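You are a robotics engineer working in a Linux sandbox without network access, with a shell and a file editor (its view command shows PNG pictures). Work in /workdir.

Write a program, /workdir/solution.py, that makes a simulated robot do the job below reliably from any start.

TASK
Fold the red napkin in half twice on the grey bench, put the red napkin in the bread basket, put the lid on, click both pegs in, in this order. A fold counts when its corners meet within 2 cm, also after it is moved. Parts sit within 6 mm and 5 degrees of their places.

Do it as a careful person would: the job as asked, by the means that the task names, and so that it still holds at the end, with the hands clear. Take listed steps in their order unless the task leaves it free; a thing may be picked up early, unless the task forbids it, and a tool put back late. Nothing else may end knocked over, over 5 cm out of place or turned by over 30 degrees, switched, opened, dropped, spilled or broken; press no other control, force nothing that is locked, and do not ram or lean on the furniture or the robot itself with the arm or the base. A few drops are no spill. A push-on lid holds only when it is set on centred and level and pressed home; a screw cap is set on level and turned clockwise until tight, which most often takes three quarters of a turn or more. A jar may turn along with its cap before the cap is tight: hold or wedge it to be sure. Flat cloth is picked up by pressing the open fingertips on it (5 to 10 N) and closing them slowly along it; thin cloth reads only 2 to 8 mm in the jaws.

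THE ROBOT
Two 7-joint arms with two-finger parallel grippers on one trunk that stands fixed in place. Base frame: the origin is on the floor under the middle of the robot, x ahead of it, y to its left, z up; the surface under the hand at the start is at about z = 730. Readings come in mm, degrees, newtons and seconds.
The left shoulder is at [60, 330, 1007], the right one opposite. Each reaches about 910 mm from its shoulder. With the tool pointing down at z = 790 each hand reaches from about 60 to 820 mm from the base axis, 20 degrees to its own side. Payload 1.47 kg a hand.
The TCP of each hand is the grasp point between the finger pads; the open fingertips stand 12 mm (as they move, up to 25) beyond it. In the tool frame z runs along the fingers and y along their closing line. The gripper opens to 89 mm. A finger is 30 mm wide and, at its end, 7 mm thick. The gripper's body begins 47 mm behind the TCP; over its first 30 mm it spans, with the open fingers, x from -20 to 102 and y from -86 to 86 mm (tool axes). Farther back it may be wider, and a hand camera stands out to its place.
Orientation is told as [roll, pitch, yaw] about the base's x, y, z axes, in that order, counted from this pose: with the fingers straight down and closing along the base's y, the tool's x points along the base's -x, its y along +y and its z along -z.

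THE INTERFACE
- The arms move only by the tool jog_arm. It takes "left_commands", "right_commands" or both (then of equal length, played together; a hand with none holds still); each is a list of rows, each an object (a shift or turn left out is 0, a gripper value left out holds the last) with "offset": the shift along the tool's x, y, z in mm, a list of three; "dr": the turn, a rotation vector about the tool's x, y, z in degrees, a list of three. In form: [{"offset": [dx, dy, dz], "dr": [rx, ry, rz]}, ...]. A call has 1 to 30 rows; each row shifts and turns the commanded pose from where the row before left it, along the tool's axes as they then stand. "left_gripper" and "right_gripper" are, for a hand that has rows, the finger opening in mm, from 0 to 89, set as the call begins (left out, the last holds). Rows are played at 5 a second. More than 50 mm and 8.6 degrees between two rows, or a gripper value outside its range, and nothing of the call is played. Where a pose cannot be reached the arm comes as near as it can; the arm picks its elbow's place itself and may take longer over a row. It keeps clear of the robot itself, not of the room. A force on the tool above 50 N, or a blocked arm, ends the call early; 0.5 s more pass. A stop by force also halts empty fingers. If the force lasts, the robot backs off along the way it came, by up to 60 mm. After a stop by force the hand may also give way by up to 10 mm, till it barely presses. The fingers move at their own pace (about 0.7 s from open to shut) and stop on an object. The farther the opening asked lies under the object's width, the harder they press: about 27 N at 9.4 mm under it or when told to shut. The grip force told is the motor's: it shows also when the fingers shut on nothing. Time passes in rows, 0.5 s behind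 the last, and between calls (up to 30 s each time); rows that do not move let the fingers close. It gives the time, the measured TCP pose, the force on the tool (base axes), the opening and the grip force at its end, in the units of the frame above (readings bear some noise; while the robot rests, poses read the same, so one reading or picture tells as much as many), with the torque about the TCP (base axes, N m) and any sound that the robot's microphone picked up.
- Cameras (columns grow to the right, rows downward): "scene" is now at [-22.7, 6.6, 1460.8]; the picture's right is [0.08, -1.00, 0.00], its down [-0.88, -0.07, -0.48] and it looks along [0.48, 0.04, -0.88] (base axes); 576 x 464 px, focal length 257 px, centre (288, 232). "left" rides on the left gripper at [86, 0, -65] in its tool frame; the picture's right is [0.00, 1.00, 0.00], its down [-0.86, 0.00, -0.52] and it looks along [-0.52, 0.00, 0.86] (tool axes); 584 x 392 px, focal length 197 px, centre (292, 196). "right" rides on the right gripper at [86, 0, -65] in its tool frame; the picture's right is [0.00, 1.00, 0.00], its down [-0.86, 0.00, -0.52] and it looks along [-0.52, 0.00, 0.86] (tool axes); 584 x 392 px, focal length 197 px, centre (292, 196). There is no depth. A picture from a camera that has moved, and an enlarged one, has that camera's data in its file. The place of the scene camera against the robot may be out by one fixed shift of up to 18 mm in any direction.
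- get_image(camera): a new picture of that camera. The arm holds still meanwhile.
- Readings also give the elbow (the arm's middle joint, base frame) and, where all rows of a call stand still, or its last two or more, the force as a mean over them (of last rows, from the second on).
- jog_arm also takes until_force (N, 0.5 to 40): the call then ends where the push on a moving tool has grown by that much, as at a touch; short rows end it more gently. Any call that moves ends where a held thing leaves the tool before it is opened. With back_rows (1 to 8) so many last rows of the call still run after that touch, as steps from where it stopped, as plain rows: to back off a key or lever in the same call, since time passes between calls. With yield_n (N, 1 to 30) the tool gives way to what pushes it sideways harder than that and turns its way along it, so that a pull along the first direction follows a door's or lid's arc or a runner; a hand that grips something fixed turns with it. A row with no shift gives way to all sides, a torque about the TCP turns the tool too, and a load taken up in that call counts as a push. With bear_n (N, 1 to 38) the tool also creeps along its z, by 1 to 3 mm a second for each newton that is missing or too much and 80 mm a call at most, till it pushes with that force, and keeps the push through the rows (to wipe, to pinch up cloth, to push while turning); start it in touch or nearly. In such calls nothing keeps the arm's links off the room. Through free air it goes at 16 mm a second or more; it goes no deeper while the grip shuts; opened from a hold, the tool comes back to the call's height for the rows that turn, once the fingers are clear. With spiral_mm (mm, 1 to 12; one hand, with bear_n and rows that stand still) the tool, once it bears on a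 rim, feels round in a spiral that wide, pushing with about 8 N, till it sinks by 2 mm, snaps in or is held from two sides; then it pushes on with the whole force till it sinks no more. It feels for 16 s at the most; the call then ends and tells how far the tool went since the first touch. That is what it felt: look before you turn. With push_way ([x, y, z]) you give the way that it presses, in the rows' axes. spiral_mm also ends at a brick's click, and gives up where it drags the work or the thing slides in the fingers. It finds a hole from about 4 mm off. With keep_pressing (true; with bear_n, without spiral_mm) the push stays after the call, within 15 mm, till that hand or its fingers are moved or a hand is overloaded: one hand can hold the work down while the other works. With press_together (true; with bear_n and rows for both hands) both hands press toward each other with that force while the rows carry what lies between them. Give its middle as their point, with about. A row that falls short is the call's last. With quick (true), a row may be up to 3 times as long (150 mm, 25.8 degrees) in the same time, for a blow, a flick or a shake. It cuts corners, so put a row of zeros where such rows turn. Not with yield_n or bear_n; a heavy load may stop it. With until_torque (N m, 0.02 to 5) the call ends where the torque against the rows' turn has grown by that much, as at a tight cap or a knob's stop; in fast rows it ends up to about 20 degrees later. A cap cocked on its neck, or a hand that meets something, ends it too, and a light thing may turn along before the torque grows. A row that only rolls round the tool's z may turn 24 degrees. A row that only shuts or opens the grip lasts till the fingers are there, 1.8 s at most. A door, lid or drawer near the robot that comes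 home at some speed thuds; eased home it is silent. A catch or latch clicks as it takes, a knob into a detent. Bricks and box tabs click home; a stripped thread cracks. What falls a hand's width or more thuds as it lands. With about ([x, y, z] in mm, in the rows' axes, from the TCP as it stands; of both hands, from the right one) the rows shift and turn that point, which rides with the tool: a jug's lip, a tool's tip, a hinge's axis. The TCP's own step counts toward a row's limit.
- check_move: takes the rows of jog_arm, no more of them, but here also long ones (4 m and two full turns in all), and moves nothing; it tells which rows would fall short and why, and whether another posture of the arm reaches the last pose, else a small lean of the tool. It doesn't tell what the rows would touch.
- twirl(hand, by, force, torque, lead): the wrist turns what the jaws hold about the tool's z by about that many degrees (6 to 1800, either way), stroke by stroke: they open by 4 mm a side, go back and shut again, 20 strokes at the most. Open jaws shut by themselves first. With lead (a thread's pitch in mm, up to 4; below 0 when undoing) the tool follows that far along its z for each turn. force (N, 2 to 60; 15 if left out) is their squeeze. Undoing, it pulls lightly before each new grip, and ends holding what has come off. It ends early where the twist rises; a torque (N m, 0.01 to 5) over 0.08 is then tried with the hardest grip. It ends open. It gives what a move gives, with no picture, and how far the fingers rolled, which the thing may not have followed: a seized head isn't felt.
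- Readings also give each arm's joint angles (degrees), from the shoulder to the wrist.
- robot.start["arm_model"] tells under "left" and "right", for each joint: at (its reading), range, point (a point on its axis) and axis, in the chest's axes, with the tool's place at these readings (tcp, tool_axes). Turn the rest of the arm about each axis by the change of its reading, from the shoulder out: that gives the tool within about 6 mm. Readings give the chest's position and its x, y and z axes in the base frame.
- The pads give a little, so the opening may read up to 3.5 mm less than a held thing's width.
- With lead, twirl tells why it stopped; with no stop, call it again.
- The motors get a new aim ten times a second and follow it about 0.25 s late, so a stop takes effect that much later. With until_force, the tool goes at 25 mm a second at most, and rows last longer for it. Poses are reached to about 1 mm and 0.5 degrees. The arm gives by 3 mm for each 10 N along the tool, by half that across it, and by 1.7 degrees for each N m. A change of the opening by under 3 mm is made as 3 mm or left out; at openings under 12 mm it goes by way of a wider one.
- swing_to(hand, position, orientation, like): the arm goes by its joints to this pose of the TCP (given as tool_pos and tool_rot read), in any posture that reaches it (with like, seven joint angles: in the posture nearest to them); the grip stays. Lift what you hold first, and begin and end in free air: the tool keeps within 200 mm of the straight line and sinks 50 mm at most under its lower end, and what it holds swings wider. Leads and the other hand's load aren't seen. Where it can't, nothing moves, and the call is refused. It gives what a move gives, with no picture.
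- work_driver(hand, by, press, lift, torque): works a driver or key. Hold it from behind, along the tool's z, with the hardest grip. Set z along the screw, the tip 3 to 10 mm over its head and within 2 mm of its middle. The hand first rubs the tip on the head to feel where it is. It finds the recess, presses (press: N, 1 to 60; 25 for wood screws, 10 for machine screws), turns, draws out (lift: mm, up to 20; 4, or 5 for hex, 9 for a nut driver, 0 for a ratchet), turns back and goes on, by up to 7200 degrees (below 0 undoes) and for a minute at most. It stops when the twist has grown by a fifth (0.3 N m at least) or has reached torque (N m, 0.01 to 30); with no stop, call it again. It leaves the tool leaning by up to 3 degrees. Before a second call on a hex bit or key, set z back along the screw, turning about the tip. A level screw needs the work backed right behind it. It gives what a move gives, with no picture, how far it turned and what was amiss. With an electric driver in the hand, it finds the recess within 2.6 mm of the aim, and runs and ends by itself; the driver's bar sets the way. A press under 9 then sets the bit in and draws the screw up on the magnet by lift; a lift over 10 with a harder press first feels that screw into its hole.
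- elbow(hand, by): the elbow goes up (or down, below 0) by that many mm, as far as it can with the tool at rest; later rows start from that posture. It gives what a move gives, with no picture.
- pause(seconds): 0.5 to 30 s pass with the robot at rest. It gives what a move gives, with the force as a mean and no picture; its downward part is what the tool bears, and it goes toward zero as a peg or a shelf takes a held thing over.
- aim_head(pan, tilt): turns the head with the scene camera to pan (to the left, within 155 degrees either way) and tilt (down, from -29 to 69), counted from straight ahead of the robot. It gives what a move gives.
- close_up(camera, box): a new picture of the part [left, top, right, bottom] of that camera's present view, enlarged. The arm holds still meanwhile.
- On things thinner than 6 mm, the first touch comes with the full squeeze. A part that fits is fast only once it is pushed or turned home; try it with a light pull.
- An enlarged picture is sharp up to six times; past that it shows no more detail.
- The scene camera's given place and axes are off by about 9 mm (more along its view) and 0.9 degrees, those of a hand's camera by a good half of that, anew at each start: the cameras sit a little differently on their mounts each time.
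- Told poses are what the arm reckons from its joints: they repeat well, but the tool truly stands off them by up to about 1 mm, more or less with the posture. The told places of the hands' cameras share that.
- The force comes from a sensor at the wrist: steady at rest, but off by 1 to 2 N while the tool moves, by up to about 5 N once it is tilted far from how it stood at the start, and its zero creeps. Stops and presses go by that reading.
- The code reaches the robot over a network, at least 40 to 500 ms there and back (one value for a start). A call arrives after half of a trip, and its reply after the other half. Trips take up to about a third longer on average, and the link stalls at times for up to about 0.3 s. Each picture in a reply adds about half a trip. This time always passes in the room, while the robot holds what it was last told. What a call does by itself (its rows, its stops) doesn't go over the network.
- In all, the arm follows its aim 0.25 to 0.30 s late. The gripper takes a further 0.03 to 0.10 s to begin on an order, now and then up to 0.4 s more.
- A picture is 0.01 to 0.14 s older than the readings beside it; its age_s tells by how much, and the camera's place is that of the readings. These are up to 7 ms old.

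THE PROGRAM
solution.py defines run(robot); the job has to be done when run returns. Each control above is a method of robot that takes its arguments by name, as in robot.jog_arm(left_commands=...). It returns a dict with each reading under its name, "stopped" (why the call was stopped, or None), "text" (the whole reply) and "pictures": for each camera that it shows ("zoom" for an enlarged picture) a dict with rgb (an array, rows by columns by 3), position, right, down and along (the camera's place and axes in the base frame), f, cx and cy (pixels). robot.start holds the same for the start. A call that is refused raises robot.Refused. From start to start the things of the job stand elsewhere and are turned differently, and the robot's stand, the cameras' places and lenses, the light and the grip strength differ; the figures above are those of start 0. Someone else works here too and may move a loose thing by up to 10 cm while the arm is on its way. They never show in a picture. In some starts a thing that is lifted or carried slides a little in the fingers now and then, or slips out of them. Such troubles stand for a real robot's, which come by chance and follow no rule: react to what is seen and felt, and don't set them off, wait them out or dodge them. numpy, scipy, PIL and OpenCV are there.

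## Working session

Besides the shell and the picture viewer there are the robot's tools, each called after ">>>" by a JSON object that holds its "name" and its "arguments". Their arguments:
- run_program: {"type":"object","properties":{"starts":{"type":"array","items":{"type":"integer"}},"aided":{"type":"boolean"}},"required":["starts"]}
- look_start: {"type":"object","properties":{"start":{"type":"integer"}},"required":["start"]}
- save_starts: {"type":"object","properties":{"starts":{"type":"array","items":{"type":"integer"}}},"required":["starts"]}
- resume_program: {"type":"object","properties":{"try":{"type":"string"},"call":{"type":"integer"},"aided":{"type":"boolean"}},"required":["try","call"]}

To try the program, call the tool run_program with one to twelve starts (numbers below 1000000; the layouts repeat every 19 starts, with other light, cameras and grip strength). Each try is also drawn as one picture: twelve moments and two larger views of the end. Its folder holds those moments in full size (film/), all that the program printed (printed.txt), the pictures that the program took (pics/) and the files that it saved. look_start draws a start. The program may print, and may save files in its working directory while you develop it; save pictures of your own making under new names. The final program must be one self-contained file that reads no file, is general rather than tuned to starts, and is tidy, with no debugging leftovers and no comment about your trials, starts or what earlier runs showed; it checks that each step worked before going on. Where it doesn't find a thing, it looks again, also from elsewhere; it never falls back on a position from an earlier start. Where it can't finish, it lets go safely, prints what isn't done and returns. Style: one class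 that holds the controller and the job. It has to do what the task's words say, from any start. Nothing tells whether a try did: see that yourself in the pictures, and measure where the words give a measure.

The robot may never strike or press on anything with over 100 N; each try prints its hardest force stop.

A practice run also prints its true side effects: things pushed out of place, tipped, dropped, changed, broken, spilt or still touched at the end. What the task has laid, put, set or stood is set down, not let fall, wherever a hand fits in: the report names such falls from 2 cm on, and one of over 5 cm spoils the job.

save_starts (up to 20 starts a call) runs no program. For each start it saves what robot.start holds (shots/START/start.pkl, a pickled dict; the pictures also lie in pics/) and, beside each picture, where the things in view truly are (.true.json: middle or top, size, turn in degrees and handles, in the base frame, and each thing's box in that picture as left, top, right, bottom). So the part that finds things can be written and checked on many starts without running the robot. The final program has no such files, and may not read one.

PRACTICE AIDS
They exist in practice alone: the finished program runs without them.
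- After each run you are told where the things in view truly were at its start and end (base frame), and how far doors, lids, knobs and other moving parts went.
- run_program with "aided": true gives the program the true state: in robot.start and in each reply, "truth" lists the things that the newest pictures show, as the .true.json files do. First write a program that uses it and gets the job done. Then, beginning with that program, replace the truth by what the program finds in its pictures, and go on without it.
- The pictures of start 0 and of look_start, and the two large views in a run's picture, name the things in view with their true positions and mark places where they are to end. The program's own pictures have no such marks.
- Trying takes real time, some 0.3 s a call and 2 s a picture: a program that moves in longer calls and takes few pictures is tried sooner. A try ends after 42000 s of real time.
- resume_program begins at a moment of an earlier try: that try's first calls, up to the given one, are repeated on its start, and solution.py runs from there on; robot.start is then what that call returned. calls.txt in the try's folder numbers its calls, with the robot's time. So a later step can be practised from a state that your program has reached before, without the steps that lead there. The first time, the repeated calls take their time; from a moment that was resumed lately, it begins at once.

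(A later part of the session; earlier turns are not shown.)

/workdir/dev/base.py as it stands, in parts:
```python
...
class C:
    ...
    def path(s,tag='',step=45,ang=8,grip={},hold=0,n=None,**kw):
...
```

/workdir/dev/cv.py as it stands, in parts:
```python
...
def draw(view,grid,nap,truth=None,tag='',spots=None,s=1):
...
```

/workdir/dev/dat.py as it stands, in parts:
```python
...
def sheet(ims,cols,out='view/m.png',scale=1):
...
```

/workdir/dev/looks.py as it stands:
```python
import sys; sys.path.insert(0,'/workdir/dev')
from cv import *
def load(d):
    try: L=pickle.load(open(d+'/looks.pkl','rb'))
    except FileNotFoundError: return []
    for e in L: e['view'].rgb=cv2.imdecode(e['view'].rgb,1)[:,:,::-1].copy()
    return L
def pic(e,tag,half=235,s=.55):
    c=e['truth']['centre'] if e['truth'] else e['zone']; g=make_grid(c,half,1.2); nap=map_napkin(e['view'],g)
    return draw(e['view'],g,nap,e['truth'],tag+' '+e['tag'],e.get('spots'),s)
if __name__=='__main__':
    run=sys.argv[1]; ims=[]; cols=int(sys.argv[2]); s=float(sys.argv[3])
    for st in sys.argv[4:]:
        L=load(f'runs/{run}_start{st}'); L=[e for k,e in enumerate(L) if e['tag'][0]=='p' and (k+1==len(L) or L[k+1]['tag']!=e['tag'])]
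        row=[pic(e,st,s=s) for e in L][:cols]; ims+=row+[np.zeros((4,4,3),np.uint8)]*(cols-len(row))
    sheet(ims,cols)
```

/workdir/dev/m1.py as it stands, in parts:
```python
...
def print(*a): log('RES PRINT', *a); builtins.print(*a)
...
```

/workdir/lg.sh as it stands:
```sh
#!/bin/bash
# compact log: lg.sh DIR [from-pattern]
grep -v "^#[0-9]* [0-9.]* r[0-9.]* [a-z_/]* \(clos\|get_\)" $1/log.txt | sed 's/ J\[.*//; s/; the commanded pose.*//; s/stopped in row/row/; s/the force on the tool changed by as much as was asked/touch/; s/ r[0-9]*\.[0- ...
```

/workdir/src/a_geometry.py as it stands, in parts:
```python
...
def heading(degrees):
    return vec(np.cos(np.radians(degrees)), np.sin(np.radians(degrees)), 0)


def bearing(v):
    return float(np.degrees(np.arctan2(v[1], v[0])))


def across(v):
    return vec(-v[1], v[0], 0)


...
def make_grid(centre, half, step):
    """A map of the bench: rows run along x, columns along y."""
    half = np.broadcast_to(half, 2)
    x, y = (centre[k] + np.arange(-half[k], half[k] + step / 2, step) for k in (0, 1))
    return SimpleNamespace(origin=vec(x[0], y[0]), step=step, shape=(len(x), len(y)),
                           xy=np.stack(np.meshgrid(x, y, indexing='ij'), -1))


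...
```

```bash
cd /workdir; ./lg.sh runs/089_start28 330 | tail -22; echo; ./lg.sh runs/089_start22 300 | grep -B4 -A3 "blocked" | head -40
```

```text
#226 476.9 ease_arms/make_room/rest/travel right=15 r [ 399.6 -439.9 1010.6] y90 F[-0.1, 0.5, -0.4] o32.9/0 > stops so far: 1, the hardest at 50 N
#227 479.3 advance_napkin/ease_arms/straighten left=9 l [ 380.7 329.4 1080.3] y-90 F[-0.1, 0.2, 0.0] o32.6/0 > stops so far: 1, the hardest at 50 N
#228 484.6 advance_napkin/ease_arms/straighten swin hand=left position=[380.0, 330.0, 1105.0] orientation=[0, 0, 200] like=[5, -10, 0, 120, 0, 70, 0] l [ 380.3 330.4 1079.9] y-160 F[0.1, 0.1, 0.0] o32.6/0 > stops so far: 1, the hardest at 50 N
#229 487.9 advance_napkin/view_napkin/travel left=13 right=13 l [ 541.1 78.5 1103.3] y-90 l[ 0. 13.] F[-0.1, 0.4, 0.1] o32.6/0 r [ 399.5 -440.2 1009.5] y90 F[0.0, 0.6, -0.4] o32.9/0 > stops so far: 1, the hardest at 50 N
RES f2 call 230 t 488 sides 3 4 26 24 diag 5 28 open 0.26 top 17.0
RES quarter call 231 t 488 sides 3 4 26 24 diag 5 28 open 0.26 top 17.0
MARK quarter231 call 231 t 487.9
RES === quarter 28
RES holds {'left': 0, 'right': 0} -1 [(array([462., 211.]), 272, array([ 0., -13.])), (array([469., 78.]), 92, array([-0., 13.]))]
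#232 493.8 spread/pinch/press/travel left=16 right=16 leftG=50.0 rightG=50.0 l [462.1 210.2 754.4] y-88 l[ 0. -13.] F[-0.2, 0.5, -0.4] o50.3/0 r [471.9 79.2 756.1] y92 l[-0. 13.] F[-0.4, 1.7, 0.7] o50.0/0 > stops so far: 1, the hardest at 50 N
#233 495.5 advance_napkin/spread/pinch/press left=4 right=4 until_force=8 l [462.7 210.4 733.5] y-88 l[ 1. -13.] F[0.0, 0.4, 1.3] o50.3/0 r [468.2 77.1 732.7] y92 l[-0. 13.] F[-0.9, 1.2, 1.8] o50.0/0 > stops so far: 1, the hardest at 50 N
#234 496.5 spread/pinch/press/hold left=2 right=2 bear_n=8 l [464.8 210.3 732.3] y-88 l[ 1. -13.] F[0.5, 0.7, 5.7][-0.02, -0.18, -0.02] o51.1/1 r [470. 77.5 731.6] y92 l[-0. 13.] F[-0.4, -0.1, 5.3][-0.26, -0.25, -0.05] o50.3/1 > stops so far: 1, the hardest at 50 N
#235 497.7 advance_napkin/spread/pinch/hold left=1 right=1 leftG=0.0 rightG=0.0 bear_n=8 l [465.3 209.1 734.9] y-88 l[ 1. -13.] F[-0.5, -0.5, 9.7][-0.06, -0.1, -0.01] o5.2/28 r [468.8 79.5 733.9] y92 l[-0. 13.] F[-2.3, 1.0, 9.4][-0.18, -0.08, -0.03] o3.0/28 > stops so far: 1, the hardest at 50 N
#236 498.4 advance_napkin/spread/pinch left=1 right=1 l [462.1 209.8 741.7] y-88 l[ 1. -13.] F[0.1, 0.1, -0.2] o4.1/28 r [467.7 77.7 739.8] y92 l[-0. 13.] F[-1.0, 1.2, 0.3] o3.0/28 > stops so far: 1, the hardest at 50 N
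RES op [4.1, 3.0]
#237 501.9 advance_napkin/spread left=14 right=14 l [ 662.9 207.3 1116.3] y-90 l[ 6. -13.] F[0.2, 0.3, -0.1] o4.1/28 r [ 663.3 77.1 1115.3] y90 l[20. 14.] F[-0.7, 2.8, -0.5] o3.0/28 > stops so far: 1, the hardest at 50 N
#238 503.0 advance_napkin/spread left=9 right=9 until_force=3.5 l [ 663.1 210. 1115.8] y-90 l[ 6. -12.] F[-0.2, -0.3, -0.3] o4.1/28 r [ 663.4 73.6 1115.5] y90 l[20. 14.] F[-0.6, 3.3, -0.4] o3.0/28 > stops so far: 1, the hardest at 50 N > row 2 (left hand): touch
#239 507.0 advance_napkin/spread left=17 right=17 l [265.7 211.1 743.5] y-90 l[-12. -13.] F[-0.1, -1.7, -0.2] o4.1/28 r [265.6 73.6 743.9] y90 l[-0. 13.] F[-1.0, 3.5, 0.0] o3.0/28 > stops so far: 1, the hardest at 50 N
#240 508.2 advance_napkin/spread/hold left=1 right=1 leftG=60.0 rightG=60.0 l [266.5 211.7 743.6] y-90 l[-12. -13.] F[-0.1, 0.5, -0.1] o59.9/0 r [266.4 73. 744. ] y90 l[-0. 13.] F[-0.6, 1.0, 0.2] o59.9/0 > stops so far: 1, the hardest at 50 N
#241 509.4 advance_napkin/spread left=2 right=2 l [256.7 209.7 800. ] y-90 l[-11. -13.] F[0.0, 0.3, -0.1] o59.9/0 r [256. 76. 799.9] y90 l[-0. 13.] F[-0.8, 1.2, 0.1] o59.9/0 > stops so far: 1, the hardest at 50 N
Traceback (most recent call last): File "solution.py", line 1673, in run try: main(job) ~~~~^^^^^ File "solution.py", line 1754, in main def main(job): job.run() ~~~~~~~^^ File "solution.py", line 1618, in run while parts and self.work(*parts[0][1:]): ~~~~~~~~~^^^^^^^^^^^^^^^ File "solution.py", line 1751, in _wk ok = _work(job,
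<run_path>.Enough

RES p3 call 94 t 210 sides 332 323 336 334 diag 478 459 open 0.97 top 16.0
#95 213.7 advance_napkin/smooth/press/travel left=11 right=11 leftG=0.0 rightG=0.0 l [349.1 95.3 753.5] y-89 F[-0.3, -0.2, 0.3] o0.0/22 r [ 353.7 -137.9 754.1] y91 F[0.1, -0.2, -0.3] o0.0/21
#96 215.3 advance_napkin/smooth/press left=4 right=4 until_force=4 l [349.2 94.4 731.9] y-88 F[-0.2, -0.3, 0.5] o0.0/22 r [ 355.3 -136.6 731.8] y92 F[0.0, 0.1, -0.1] o0.0/21
#97 216.3 advance_napkin/smooth/press/hold left=2 right=2 bear_n=4 l [349.7 94.2 730.7] y-88 F[-0.9, 0.6, 4.7][0.06, 0.02, -0.02] o0.0/22 r [ 355.4 -136.8 730.2] y92 F[-2.6, -1.4, 10.8][-0.05, 0.05, -0.01] o0.0/21
#98 219.3 advance_napkin/smooth left=9 right=9 bear_n=4 l [251.6 91.8 730.9] y-88 F[0.2, 0.1, 2.0][0.04, -0.03, 0.0] o0.0/21 r [ 261.1 -112.7 737.1] y94 l[1. 2.] F[-0.1, 0.0, -0.1][-0.01, -0.02, 0.0] o0.0/21 > stops so far: 1 > row 9 (right hand): the arm was blocked
RES PRINT Trying again: row 9 (right hand): the arm was blocked
#99 221.4 recover/put_back/hold left=1 right=1 leftG=40.0 rightG=40.0 l [251.7 91.8 730.9] y-88 F[0.0, -0.1, 0.5] o40.0/0 r [ 260.3 -111.9 736.6] y94 l[1. 2.] F[0.0, 0.0, -0.2] o40.0/0 > stops so far: 2 > row 1 (right hand): the arm was blocked (arm near the robot's body)
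RES PRINT Trying again: row 1 (right hand): the arm was blocked (arm near the robot's body)
#100 223.3 recover/put_back/hold left=1 right=1 leftG=58.0 rightG=58.0 l [251.7 91.8 730.9] y-88 F[-0.4, 0.1, 0.3] o58.1/0 r [ 260.6 -110.2 736.8] y94 l[1. 2.] F[0.1, 0.3, -0.3] o58.1/0 > stops so far: 2
#101 224.0 recover/put_back left=3 right=3 l [251.7 91.8 730.9] y-88 F[-0.1, 0.0, 0.3] o58.1/0 r [ 260.7 -110.2 736.8] y94 l[1. 2.] F[0.0, -0.1, -0.1] o58.1/0 > stops so far: 3 > row 1 (right hand): the arm was blocked (arm near the robot's body)
RES PRINT Trying again: row 1 (right hand): the arm was blocked (arm near the robot's body)
#102 225.1 recover/put_back/hold left=1 right=1 leftG=76.1 rightG=76.1 l [251.7 91.8 730.9] y-88 F[-0.1, 0.0, 0.2] o75.9/0 r [ 260.7 -110.3 736.8] y94 l[1. 2.] F[0.2, 0.0, 0.0] o75.9/0 > stops so far: 3
#103 226.5 recover/put_back left=3 right=3 l [251.9 91.7 791.1] y-88 F[-0.3, -0.3, 0.3] o75.9/0 r [ 260.5 -110.7 796.7] y94 l[1. 2.] F[0.0, -0.2, -0.2] o75.9/0 > stops so far: 3
#104 229.9 recover/rest/travel left=13 right=13 l [ 399.8 439.6 1009.3] y-90 F[-0.2, -0.2, 0.1] o75.9/0 r [ 400.6 -439.9 1009.8] y90 F[0.0, 0.0, -0.1] o75.9/0 > stops so far: 3
```

```bash
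cd /workdir; ./lg.sh runs/089_start27 260 | sed 's/advance_napkin\///' | awk '/RES === half 12/{f=1} f{print} /RES PRINT Trying again: the napkin is not seen/{if(f)exit}' | grep -v "survey\|locate\|straighten\|rest/" | cut -c1-230 | head -50
```

```text
RES === half 12
#103 229.8 fold_again/pinch/press/travel right=10 rightG=47.0 r [ 612.6 -128.2 756.7] y60 l[ 8. 13.] F[0.6, -0.2, 0.3] o47.2/0
#104 231.4 fold_again/pinch/press right=4 until_force=12 r [ 614.8 -126.9 734.2] y60 l[ 8. 14.] F[0.2, 0.0, 1.4] o47.5/0
#105 233.2 fold_again/pinch/press/hold right=2 bear_n=12 r [ 617.5 -125.3 733. ] y60 l[ 8. 14.] F[0.1, -1.0, 8.3][-0.06, 0.04, 0.01] o47.5/1
#106 235.3 fold_again/pinch/hold right=1 rightG=0.0 bear_n=12 r [ 621.7 -125.6 736.5] y60 l[ 9. 14.] F[3.1, -0.5, 12.9][-0.16, -0.02, 0.03] o6.8/19
#107 236.5 fold_again/pinch right=1 r [ 616.7 -125.2 740.4] y60 l[ 8. 14.] F[1.3, -0.3, 2.3] o2.4/27
RES op [2.4]
#108 240.6 fold_again/travel left=16 leftG=47.0 l [675.3 -22.4 770.1] y-120 l[ -8. -13.] F[-0.3, 0.0, -0.4] o46.8/0
#109 242.9 fold_again left=8 right=8 l [656.3 -54. 747.6] y-120 l[ -8. -14.] F[-0.3, 0.1, -0.1] o46.8/0 r [ 593.8 -160.2 743. ] y60 l[ 8. 14.] F[0.6, 0.5, 0.1] o2.4/28
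#110 244.3 fold_again/hold left=1 leftG=0.0 l [656.4 -53.9 747.6] y-120 l[ -8. -14.] F[-0.4, 0.1, -0.4] o0.0/22
#111 250.1 fold_again/lay_fold left=21 right=21 l [793.2 26.7 910.8] y-90 l[ 21. -15.] F[-0.5, 0.2, 0.0] o0.0/22 r [793.9 -97.6 909.5] y89 l[16. 15.] F[0.8, -0.1, -0.3] o2.4/28
RES hanging [[700, -44, 2], [797, -77, 5], [805, -108, 1], [695, -75, 5]] max 122 open 0.13 top 187.0 op 0.0 2.4
RES PRINT Trying again: the napkin slipped out
#113 253.0 recover/put_back/travel right=9 r [ 596.1 -160.3 754.6] y60 l[ 8. 14.] F[0.8, -0.4, 0.6] o2.4/28
#114 254.7 recover/put_back right=5 until_force=4 r [ 595.6 -159.7 742.8] y60 l[ 8. 14.] F[0.7, -0.1, 2.3] o2.4/28 > row 5 (right hand): touch
#115 256.0 recover/put_back/hold left=1 right=1 leftG=40.0 rightG=40.0 l [793.2 26.8 910.8] y-90 l[ 21. -15.] F[-0.6, 0.2, 0.1] o40.0/0 r [ 594.9 -160.4 742.3] y60 l[ 8. 14.] F[0.5, -0.5, 0.2] o39.1/0
#116 257.3 recover/put_back left=3 right=3 l [790.6 27.9 969.5] y-90 l[ 20. -15.] F[-1.0, -0.3, 0.3] o40.0/0 r [ 594.8 -160.5 802.4] y60 l[ 8. 14.] F[0.4, -0.3, -0.4] o39.1/0
#129 283.0 view_napkin/travel right=13 left=13 l [ 398.7 440. 1009.7] y-90 F[-0.2, -0.1, -0.3] o40.0/0 r [ 606. -108.2 1103.9] y90 l[ 5. -13.] F[0.5, -0.2, -0.6] o39.1/0
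RES f1 call 130 t 283 sides 75 46 37 24 diag 43 56 open 0.2 top 49.0
RES half call 131 t 283 sides 75 46 37 24 diag 43 56 open 0.2 top 49.0
MARK half131 call 131 t 283.0
RES === half 46
RES holds {'left': 0, 'right': 0} -1 [(array([583., -84.]), 259, array([ -2., -10.])), (array([ 636., -216.]), 145, array([-9., 6.]))]
#132 288.7 spread/pinch/press/travel left=17 right=17 leftG=50.0 rightG=50.0 l [583.5 -83.8 753.8] y-101 l[ -2. -10.] F[-0.4, 0.2, -0.4] o49.9/0 r [ 637. -217.5 753.8] y145 l[-9. 6.] F[0.1, -0.6, -0.5] o50.4/0
#133 290.4 spread/pinch/press left=4 right=4 until_force=8 l [582.9 -83.9 735.1] y-101 l[ -2. -11.] F[-0.6, -0.2, 2.5] o49.9/0 r [ 636.7 -216. 733.2] y145 l[-8. 6.] F[0.0, 0.4, 1.4] o50.4/0
#134 291.5 spread/pinch/press/hold left=2 right=2 bear_n=8 l [584.3 -84.6 733.5] y-101 l[ -2. -11.] F[0.0, 0.4, 5.2][0.05, -0.19, 0.03] o50.4/1 r [ 637.3 -214.5 731.8] y144 l[-8. 6.] F[-0.3, 0.1, 5.5][0.17, -0.04, 0.03] o50.9/1
#135 297.2 spread/pinch/hold left=1 right=1 leftG=0.0 rightG=0.0 bear_n=8 l [584.6 -85.3 734.4] y-101 l[ -2. -11.] F[0.1, 0.5, 8.0][0.04, -0.09, 0.02] o3.6/6 r [ 638. -214. 734.] y145 l[-8. 6.] F[-0.2, 1.8, 8.7][0.07, 0.02, 0.02] 
#136 298.2 spread/pinch left=1 right=1 l [582.5 -84.4 739.6] y-101 l[ -2. -11.] F[-0.1, 0.1, 0.4] o3.1/4 r [ 635.3 -216.1 740.3] y145 l[-8. 6.] F[0.6, 0.0, -0.7] o1.9/27
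RES op [3.1, 1.9]
#137 302.6 spread left=14 right=14 l [ 790.1 13.8 1113.8] y-90 l[ 35. -15.] F[-0.6, -0.5, -0.1] o2.9/3 r [ 790.7 -125.7 1114.5] y90 l[30. 11.] F[0.5, 0.1, -0.1] o1.9/27
#138 304.4 spread left=9 right=9 until_force=3.5 l [ 789.6 28.8 1113.9] y-90 l[ 34. -14.] F[-0.1, -1.8, -0.2] o2.9/3 r [ 791.1 -141.4 1115. ] y90 l[29. 10.] F[0.2, 1.4, -0.3] o1.9/26 > row 3 (left hand): touch
#139 309.0 spread left=15 right=15 l [454.8 30. 745.2] y-90 l[ 0. -4.] F[-0.6, -1.6, -0.1] o2.9/3 r [ 453.4 -139.4 743.7] y90 l[0. 4.] F[0.4, 0.9, 0.1] o1.9/26
#140 310.3 spread/hold left=1 right=1 leftG=60.0 rightG=60.0 l [454.9 30.6 745. ] y-90 l[ 0. -4.] F[-0.5, 0.0, -0.1] o60.0/0 r [ 453.2 -140.3 743.5] y90 l[0. 4.] F[0.3, -0.2, -0.5] o60.4/0
#141 311.5 spread left=2 right=2 l [442. 29.4 800.2] y-90 l[ 0. -4.] F[-0.8, 0.2, -0.3] o60.0/0 r [ 442.5 -138.3 800.6] y90 l[0. 4.] F[0.2, -0.1, -0.6] o60.4/0
#142 314.6 view_napkin/travel left=12 right=12 l [ 452.9 -118.8 1108. ] y-90 l[16. 13.] F[-0.6, -0.1, 0.0] o60.0/0 r [ 401.1 -440.4 1009.5] y90 F[0.2, -0.1, -0.8] o60.4/0
RES p1 call 143 t 315 sides 50 42 29 46 diag 40 68 open 0.24 top 47.0
#145 322.6 uncover/pinch/press/travel right=14 rightG=50.0 r [560.9 -43. 752.4] y169 F[0.5, -0.4, -0.1] o50.4/0
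#146 324.3 clear_zone/uncover/pinch/press right=4 until_force=8 r [559. -45.5 730.9] y169 F[0.7, -0.3, 2.2] o50.4/0
#147 325.4 uncover/pinch/press/hold right=2 bear_n=8 r [559.4 -45.2 730.4] y169 F[-0.5, -0.5, 6.0][0.02, 0.18, 0.01] o50.4/0
#148 331.3 clear_zone/uncover/pinch/hold right=1 rightG=0.0 bear_n=8 r [561.3 -43.8 732.6] y169 l[1. 0.] F[2.0, 0.6, 7.3][0.06, 0.16, -0.01] o5.2/3
#149 332.8 clear_zone/uncover/pinch right=1 r [558.4 -45.8 738.3] y169 F[0.5, -0.2, -0.3] o2.4/28
RES op [2.4]
#150 335.1 clear_zone/uncover right=8 r [465.3 -26.8 755. ] y169 F[0.1, -0.1, -0.3] o2.4/28
#151 336.4 clear_zone/uncover/let_go/hold right=1 rightG=60.0 r [465.6 -26.8 755. ] y169 F[0.5, -0.3, -0.4] o59.5/0
#152 338.0 clear_zone/uncover/let_go right=4 r [466.4 -27.4 845. ] y169 F[0.5, -0.4, -0.6] o59.5/0
#153 342.2 view_napkin/travel left=17 right=17 l [ 429.7 -100. 1104.7] y-90 l[10. 13.] F[-0.3, -0.1, -0.2] o60.0/0 r [ 399. -439.2 1010.8] y90 F[0.6, 0.2, -0.3] o59.5/0
RES PRINT Trying again: the napkin is not seen
```

```bash
cd /workdir; cat > dev/seq.py <<'EOF'
# seq.py RUN COLS SCALE start[:from[:to]] ... : every look of these starts, one row each
import sys; sys.path.insert(0,'/workdir/dev')
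from looks import *
run=sys.argv[1]; cols=int(sys.argv[2]); s=float(sys.argv[3]); ims=[]
for a in sys.argv[4:]:
    a=a.split(':'); L=[e for e in load(f'runs/{run}_start{a[0]}') if e['tag'][0] in 'pf']
    L=[e for k,e in enumerate(L) if k+1==len(L) or L[k+1]['tag']!=e['tag']]
    L=L[int(a[1]) if a[1:] else 0:int(a[2]) if a[2:] else None][:cols]
    row=[pic(e,a[0],235,s) for e in L]; ims+=row+[np.zeros((4,4,3),np.uint8)]*(cols-len(row))
sheet(ims,cols)
EOF
python3 dev/seq.py 089 7 0.58 21:3 25:3 28:2 23:6 31:5 27:4 20:8
```

```text
(no output)
```

View /workdir/view/m.png

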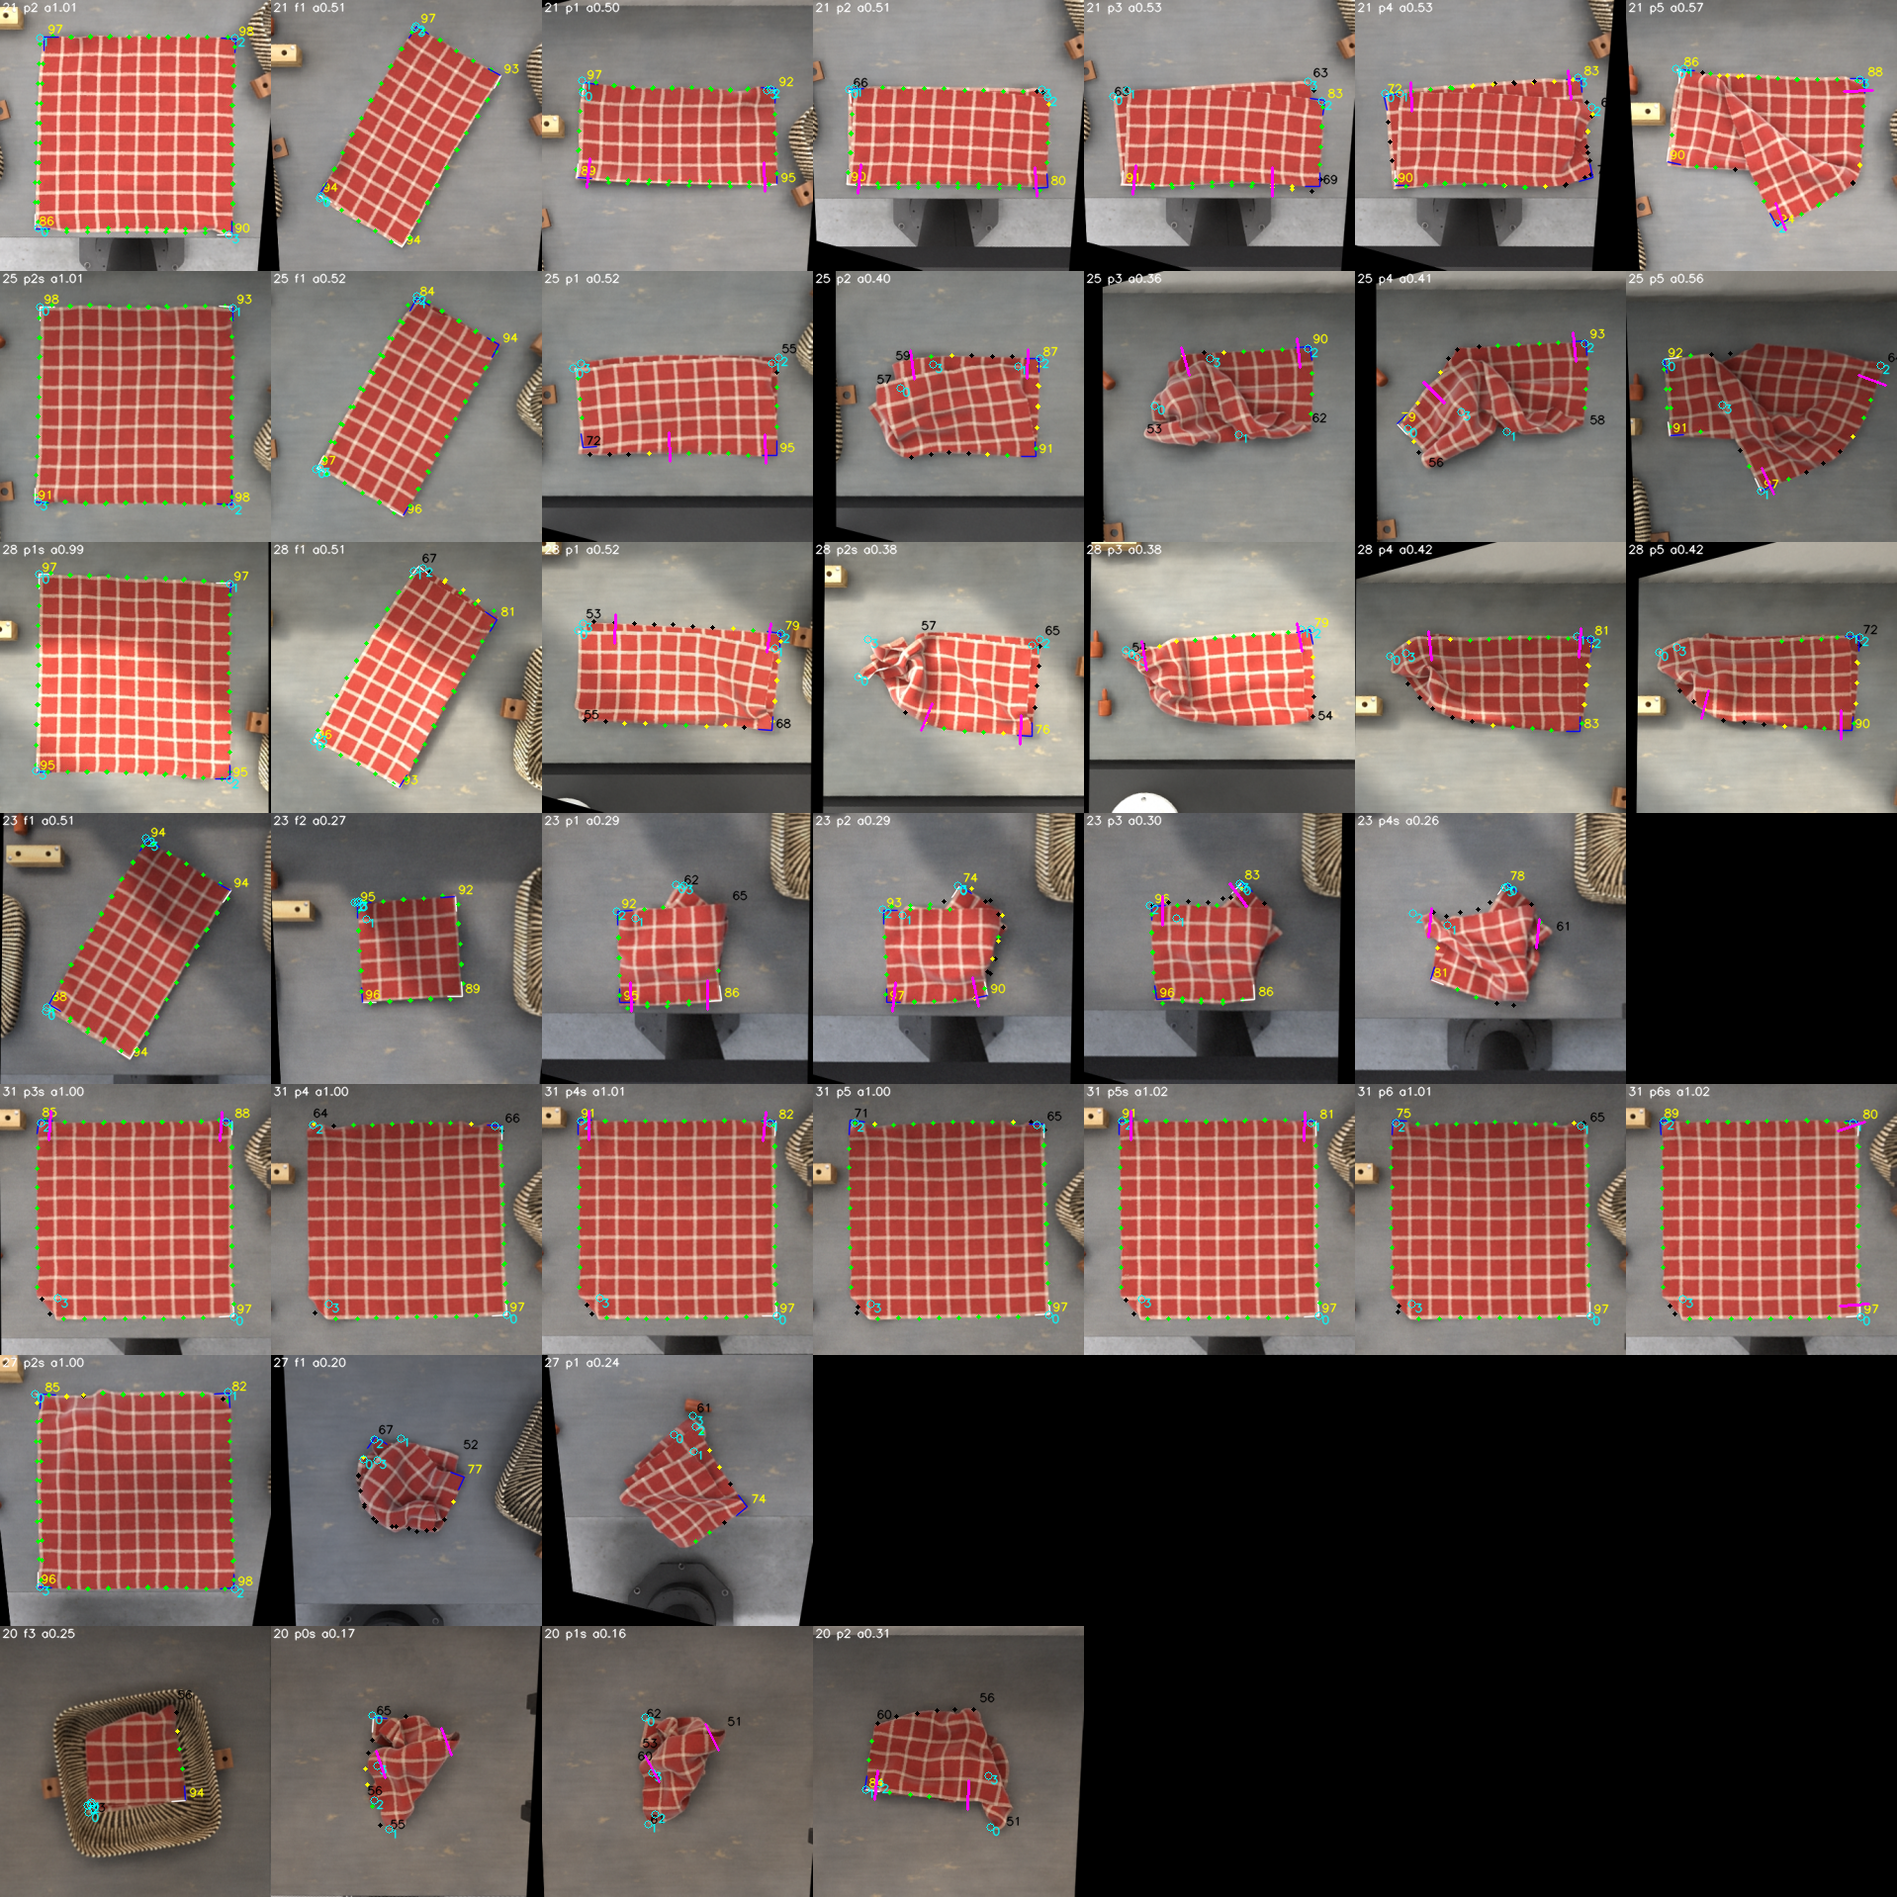

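```bash
cd /workdir; cat > dev/layers.py <<'EOF'
# layers.py RUN : corners by layer (bottom .. top) through the folds
import sys; sys.path.insert(0,'/workdir/dev')
from looks import *
for d in sorted(glob.glob(f'runs/{sys.argv[1]}_*')):
    st=d.split('start')[-1]
    try: L=pickle.load(open(d+'/looks.pkl','rb'))
    except: continue
    order=None
    for k,e in enumerate(L):
        if not e['truth']: continue
        Q=np.array(e['truth']['own_corners']); c=np.array(e['truth']['centre'])
        if e['tag'][0]=='p':
            if k+1<len(L) and L[k+1]['tag']=='f1' and e['truth']['lies_open']>.9:
                a=heading(e.get('ahead',0)); key=lambda i,j:int(np.argmax((Q-c)@(i*a+j*across(a)))); order=[key(1,1),key(-1,1),key(-1,-1),key(1,-1)]
                print(st,'order',order,'flat z',(Q[order,2]-730).astype(int).tolist())
        elif e['tag'] in ('half','quarter','stowed') and order:
            w=heading(60 if e['tag']=='half' else 0 if e['tag']=='quarter' else bearing(Q.mean(0)-c)-45)
            D=spatial.distance.squareform(spatial.distance.pdist(Q)); err=np.sort(D,1)[:,1].max() if e['tag']=='half' else D.max()
            print('    ',e['tag'].ljust(7),int(err),' '.join('(%d,%d,%d)'%((q-c)@w,(q-c)@across(w),q[2]-730) for q in Q[order]))
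EOF
python3 dev/layers.py 089; cat > dev/zoomc.py <<'EOF'
# zoomc.py RUN HALF SCALE COLS start:index:corner ...
import sys; sys.path.insert(0,'/workdir/dev')
from looks import *
run=sys.argv[1]; half=float(sys.argv[2]); s=float(sys.argv[3]); ims=[]
for a in sys.argv[5:]:
    st,tag,n,c=a.split(':'); e=[e for e in load(f'runs/{run}_start{st}') if e['tag']==tag][int(n)]
    g=make_grid(np.array(e['truth']['own_corners'][int(c)]),half,.3); ims.append(draw(e['view'],g,None,e['truth'],a,None,s))
sheet(ims,int(sys.argv[4]))
EOF
python3 dev/zoomc.py 089 45 3.2 6 31:p5:0:3 31:p9s:0:3 22:half:0:1 21:half:0:1 25:half:0:1 25:half:1:3 23:quarter:0:0 28:quarter:0:0 26:quarter:0:0 20:quarter:0:0 20:stowed:0:0 24:stowed:0:0
```

```text
20 order [0, 3, 2, 1] flat z [1, 1, 1, 9]
     half    6 (84,174,1) (81,169,1) (76,-168,3) (80,-167,5)
     quarter 13 (74,85,1) (81,79,1) (77,80,5) (72,86,8)
     stowed  20 (79,90,5) (81,77,5) (76,75,10) (74,71,12)
21 order [1, 0, 3, 2] flat z [16, 1, 14, 1]
     half    17 (71,163,17) (74,170,1) (79,-169,1) (80,-173,2)
21 order [1, 2, 3, 0] flat z [1, 6, 1, 8]
     half    8 (76,169,1) (75,171,1) (78,-171,4) (81,-169,11)
     quarter 76 (47,101,1) (67,93,1) (104,50,8) (100,61,8)
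22 order [1, 0, 3, 2] flat z [15, 1, 7, 1]
     half    19 (74,159,14) (77,173,1) (80,-167,1) (80,-173,1)
22 order [1, 0, 3, 2] flat z [16, 1, 10, 1]
     half    18 (75,161,15) (77,173,1) (80,-170,1) (81,-173,1)
22 order [1, 0, 3, 2] flat z [16, 1, 10, 1]
     half    19 (74,160,15) (76,174,1) (82,-172,1) (81,-172,1)
23 order [1, 0, 3, 2] flat z [4, 1, 1, 8]
     half    7 (81,167,3) (79,174,1) (72,-170,3) (78,-173,7)
     quarter 32 (51,70,0) (80,85,1) (80,83,3) (77,88,8)
24 order [0, 3, 2, 1] flat z [1, 2, 1, 3]
     half    6 (80,173,4) (75,170,3) (77,-172,1) (79,-166,5)
     quarter 11 (73,84,1) (80,80,1) (78,83,2) (72,86,7)
     stowed  20 (75,89,5) (82,70,5) (81,77,9) (72,74,10)
24 order [3, 2, 1, 0] flat z [6, 1, -1, 2]
     half    6 (79,166,9) (76,171,5) (79,-172,6) (82,-172,7)
     quarter 13 (67,86,1) (77,83,1) (79,85,6) (74,91,7)
     stowed  10 (81,85,7) (82,81,7) (83,77,11) (75,78,13)
25 order [0, 3, 2, 1] flat z [2, 6, 1, 19]
     half    22 (79,171,8) (74,167,7) (79,-175,2) (72,-163,20)
25 order [0, 1, 2, 3] flat z [9, 1, 9, 11]
     half    24 (73,176,8) (75,168,1) (71,-178,1) (80,-157,11)
26 order [1, 0, 3, 2] flat z [1, 1, 1, 1]
     half    7 (81,171,1) (75,176,1) (80,-170,1) (81,-173,1)
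     quarter 17 (65,90,1) (79,86,1) (80,82,2) (80,83,3)
     stowed  15 (75,88,9) (83,80,8) (82,74,8) (77,77,8)
27 order [0, 3, 2, 1] flat z [10, 3, 1, 1]
     half    12 (79,170,4) (76,158,1) (79,-174,1) (78,-164,2)
     half    46 (91,-8,1) (70,-19,0) (87,-46,20) (52,-72,3)
28 order [0, 3, 2, 1] flat z [1, 2, 1, 1]
     half    17 (82,178,1) (81,166,1) (69,-179,1) (79,-166,2)
28 order [3, 0, 1, 2] flat z [7, 4, 6, 1]
     half    13 (81,162,7) (72,170,1) (80,-169,1) (81,-171,1)
     quarter 28 (54,73,1) (78,79,1) (81,81,1) (78,84,1)
29 order [0, 3, 2, 1] flat z [1, 1, 1, 1]
     half    7 (79,176,2) (77,169,1) (79,-171,1) (81,-166,1)
     quarter 12 (73,86,1) (81,81,1) (77,85,3) (71,88,3)
     stowed  10 (77,83,5) (83,75,5) (80,80,7) (77,79,8)
30 order [1, 0, 3, 2] flat z [10, 1, 9, 1]
     half    9 (75,168,11) (72,174,5) (79,-167,1) (81,-172,1)
     quarter 13 (67,86,1) (79,80,1) (78,84,1) (72,90,1)
     stowed  13 (81,76,5) (82,75,6) (80,80,6) (71,83,6)
```

View /workdir/view/m.png

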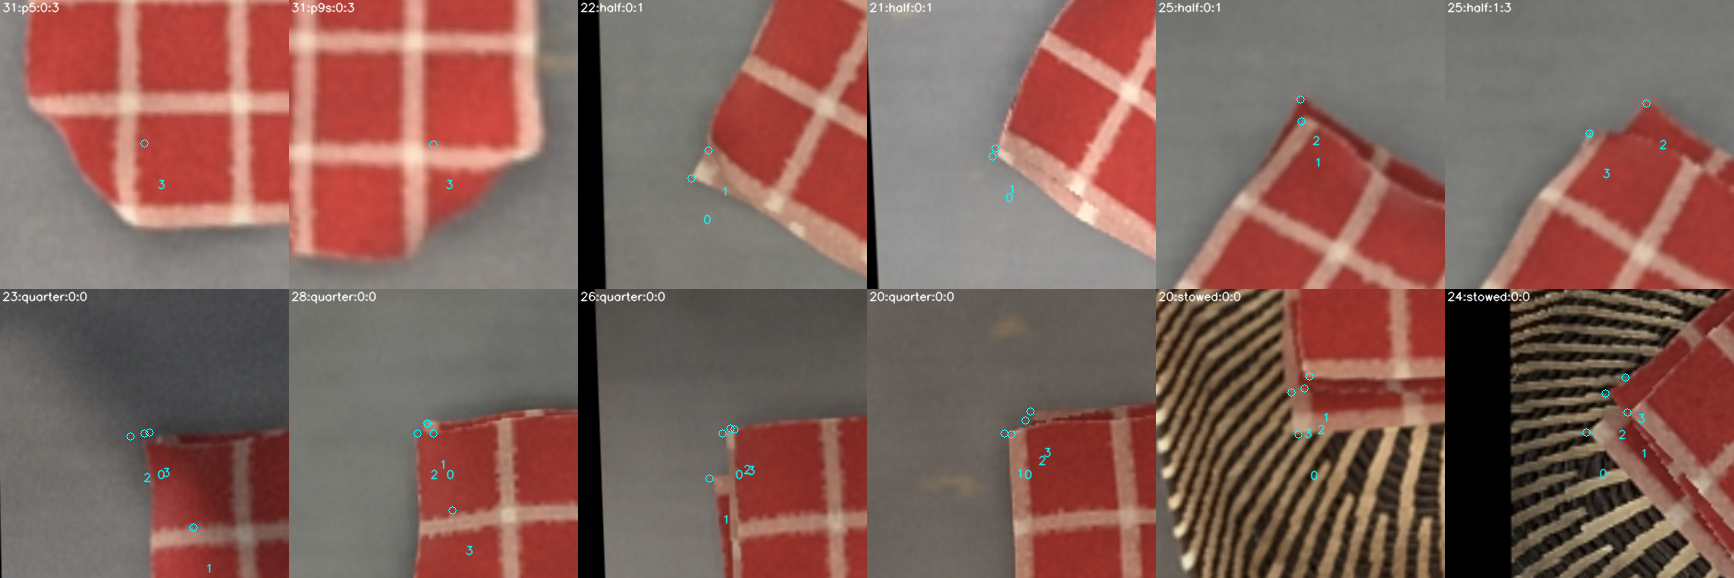

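```bash
cd /workdir; for s in 26 30; do ./lg.sh runs/089_start$s 260 | sed 's/put_lid\///; s/click_peg\///' | grep -B7 "PRINT Trying" | grep -v "survey\|straighten\|rest/\|^RES op" | cut -c1-200; echo ======; done;  ./lg.sh runs/089_start24 260 | sed 's/put_lid\///; s/click_peg\///' | grep -B5 "PRINT Trying again: the lid" | cut -c1-250
```

```text
MARK part113 call 113 t 254.6
RES part True min 22
#114 256.9 measure_lid/locate/look/travel left=6 l [ 418. 419. 1018.1] y-90 l[ 0. 13.] F[-1.0, -0.2, 0.5] o32.4/0
#116 260.9 carry_lid/travel left=14 leftG=50.0 l [416.8 483.4 838.9] y-174 F[0.1, 0.0, -0.3] o49.7/0
#118 262.2 carry_lid/take_knob left=2 leftG=50.0 l [417.4 485. 785.6] y-174 F[-0.2, 0.0, -0.7] o49.7/0
#119 263.8 carry_lid/take_knob left=4 until_force=8 l [418.3 483.7 764.3] y-174 F[0.1, 0.0, -0.2] o49.7/0
#120 265.1 carry_lid/take_knob/hold left=1 leftG=0.0 l [418.6 483.8 764.6] y-174 F[0.1, 0.0, -0.1] o0.0/20
RES PRINT Trying again: the knob was missed
--
#130 285.6 measure_lid/locate/look/travel right=22 r [ 183.7 191.6 1061.1] y90 l[ 15. -12.] F[-0.5, 0.2, -0.2] o68.0/0 > right hand out of reach, approached as far as the arm can: row 19 (row 19: the 
#131 286.5 measure_lid/locate/look/travel right=3 r [ 184.2 191.1 1061.2] y90 l[ 15. -12.] F[-0.3, 0.4, 0.2] o68.0/0 > right hand out of reach, approached as far as the arm can: row 1 (row 1: the arm 
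#132 287.4 measure_lid/locate/look/travel right=3 r [ 184.1 191.2 1061.1] y90 l[ 15. -12.] F[-0.3, 0.3, 0.1] o68.0/0 > right hand out of reach, approached as far as the arm can: row 1 (row 1: the arm 
RES PRINT Trying again: a hand does not get to its place
======
MARK part140 call 140 t 316.9
RES part True min 27
#141 319.9 measure_lid/locate/look/travel left=9 l [ 510.5 295.8 1017.4] y-90 l[ 0. 13.] F[-0.1, 0.0, 0.0] o32.4/0
#143 322.8 carry_lid/travel left=8 leftG=50.0 l [509.3 361.2 839.5] y-89 F[-0.1, -0.1, -0.1] o50.5/0
#145 324.2 carry_lid/take_knob left=2 leftG=50.0 l [510.4 359.5 786.6] y-89 F[0.0, 0.0, 0.3] o50.5/0
#146 325.8 carry_lid/take_knob left=4 until_force=8 l [509.6 359.6 763.6] y-89 F[-0.1, -0.1, -0.1] o50.5/0
#147 327.1 carry_lid/take_knob/hold left=1 leftG=0.0 l [509.4 359.8 763.4] y-88 F[0.0, -0.1, -0.2] o0.0/19
RES PRINT Trying again: the knob was missed
--
#181 386.8 carry_lid/take_knob right=2 rightG=50.0 r [587.5 -16.7 785.6] y-178 F[0.1, -0.5, 0.2] o50.5/0
#182 388.4 carry_lid/take_knob right=4 until_force=8 r [586.4 -15.7 764.5] y-178 F[-0.2, -0.5, 0.2] o50.5/0
#183 389.7 carry_lid/take_knob/hold right=1 rightG=0.0 r [586.3 -15.6 764.5] y-178 F[-0.1, -0.1, 0.3] o32.1/27
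#184 391.1 carry_lid right=4 r [586.1 -15.7 839.4] y-178 F[-0.1, 0.0, -1.8] o32.1/26
#185 394.2 carry_lid right=12 r [ 631.7 -362.1 839.5] y-177 F[-0.1, 0.3, -1.6] o31.6/27
#186 395.5 carry_lid/set_down/travel right=3 r [ 630.6 -362. 824.4] y-177 F[-0.1, -0.2, -1.8] o31.6/27
#187 397.0 carry_lid/set_down right=8 until_force=4.0 r [ 631.4 -362.1 817.8] y-177 F[-0.1, -0.6, 0.3] o31.6/27 > row 4 (right hand): touch
RES PRINT Trying again: the lid does not sink onto the basket
--
RES part True min 32
#221 461.9 fetch_peg/examine/look/travel left=16 leftG=40.0 l [770.8 137.9 852.5] y-90 l[10. 0.] F[-0.1, -0.1, -0.5] o39.7/0
#223 464.4 fetch_peg/move_peg/take_peg/travel left=7 leftG=41.0 l [818.7 228.3 768.4] y-118 l[17. 16.] F[0.2, -0.1, 1.3] o39.7/0
#224 466.4 stand_peg/fetch_peg/move_peg/take_peg left=6 until_force=8 l [823.4 235. 738. ] y-118 l[16. 16.] F[-0.8, -1.2, 2.8] o39.7/1
#225 467.6 fetch_peg/move_peg/take_peg/hold left=1 leftG=0.0 l [823. 235.9 738.4] y-118 l[16. 16.] F[-1.9, 0.1, 4.1] o20.8/28
#226 471.5 stand_peg/fetch_peg/move_peg/travel left=29 l [715.8 166.4 764.8] y123 l[-5. 3.] F[0.0, -0.3, 0.1] o0.0/22 > row 17 (left hand): the held thing left the tool
#227 475.0 stand_peg/fetch_peg/move_peg/travel left=13 l [650.3 109.3 748.3] y33 l[-22. -6.] F[-0.4, -0.3, -0.4] o0.0/22
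RES PRINT Trying again: the peg slipped out
--
#249 520.8 stand_peg/fetch_peg/move_peg/let_go left=3 l [633.7 124.6 791.3] y-180 l[1. 0.] F[-0.3, 0.2, 0.1] o38.3/0
#250 524.9 fetch_peg/examine/look/travel left=17 leftG=40.0 l [644.8 38.6 851.1] y-90 F[-0.4, -0.2, 0.0] o38.3/0
#252 529.0 stand_peg/fetch_peg/take_peg/travel left=15 leftG=26.0 l [663.3 120.4 759.3] y180 F[0.1, -0.4, 0.5] o26.5/0
#253 530.8 stand_peg/fetch_peg/take_peg left=5 until_force=8 l [663.8 120.9 731.3] y180 F[-0.4, -0.3, 0.1] o26.5/0
#254 531.9 stand_peg/fetch_peg/take_peg/hold left=1 leftG=0.0 l [663.7 120.8 731.5] y180 F[-0.3, -0.5, 0.0] o7.6/26
#255 534.1 stand_peg/hand_over/travel left=16 right=16 leftG=0.0 rightG=40.0 l [615.2 88.8 805.6] y-145 l[ 0. -18.] F[-0.3, -0.3, -0.2] o0.0/20 r [ 454.3 -275.7 957.3] y125 l[ 0. 17.] F[-0.9, 0.1, -0.
#256 536.6 stand_peg/hand_over/travel left=9 right=9 leftG=0.0 rightG=40.0 l [540.3 40.2 804.7] y-90 l[ -0. -45.] F[-0.3, -0.6, 0.3] o0.0/20 r [537.2 -15.5 873.9] y180 l[ 0. 45.] F[-1.2, 0.9, -0.6] o3
RES PRINT Trying again: the peg slipped out
--
#315 669.3 fetch_peg/examine/look/travel left=30 leftG=40.0 l [609.8 111. 851.5] y-98 F[-0.3, -0.1, -0.3] o38.3/0
#316 670.8 fetch_peg/examine/look/travel left=4 leftG=40.0 l [609.8 108.5 850.9] y-90 F[-0.3, -0.1, -0.2] o38.3/0
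#318 673.9 stand_peg/fetch_peg/take_peg/travel left=9 leftG=26.0 l [624.3 206.4 760.3] y-135 F[-0.2, 0.0, -0.2] o26.5/0
#319 675.7 stand_peg/fetch_peg/take_peg left=5 until_force=8 l [625. 206.7 731.7] y-135 F[-0.2, -0.2, 0.2] o26.5/0
#320 677.0 stand_peg/fetch_peg/take_peg/hold left=1 leftG=0.0 l [625. 206.6 731.8] y-135 F[-0.1, -0.3, 0.0] o7.6/27
#321 680.6 stand_peg/hand_over/travel left=16 right=16 leftG=0.0 rightG=40.0 l [541.2 42.4 804.3] y-91 l[ 0. -44.] F[-0.3, 0.0, 0.1] o0.0/20 r [536. -23.4 876.2] y179 l[ 0. 44.] F[-0.7, 1.0, -0.1] o40
#322 681.7 stand_peg/hand_over/travel left=2 right=2 leftG=0.0 rightG=40.0 l [539.9 40.5 805.4] y-90 l[ 0. -45.] F[-0.3, -0.2, 0.0] o0.0/20 r [537. -16. 873.8] y180 l[ 0. 45.] F[-1.0, 0.9, -0.1] o40.0
RES PRINT Trying again: the peg slipped out
======
#249 551.7 carry_lid/take_knob right=4 until_force=8 r [593. -35.8 762.4] y-127 F[0.1, -0.1, -0.4] o49.6/0
#250 553.4 carry_lid/take_knob/hold right=1 rightG=0.0 r [593.1 -35.2 763.6] y-127 F[-0.2, -0.8, 0.3] o31.9/29
#251 554.9 carry_lid right=4 r [593.2 -35.7 837.3] y-127 F[0.7, -0.3, -0.4] o0.0/22 > row 4 (right hand): the held thing left the tool
#252 555.7 carry_lid right=1 r [593.2 -35.4 838.3] y-128 F[-0.2, -0.5, -0.3] o0.0/23
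#253 558.9 carry_lid right=13 r [ 654.1 -403.6 839.8] y-131 F[0.0, -0.3, -0.4] o0.0/22
RES PRINT Trying again: the lid slipped out
```

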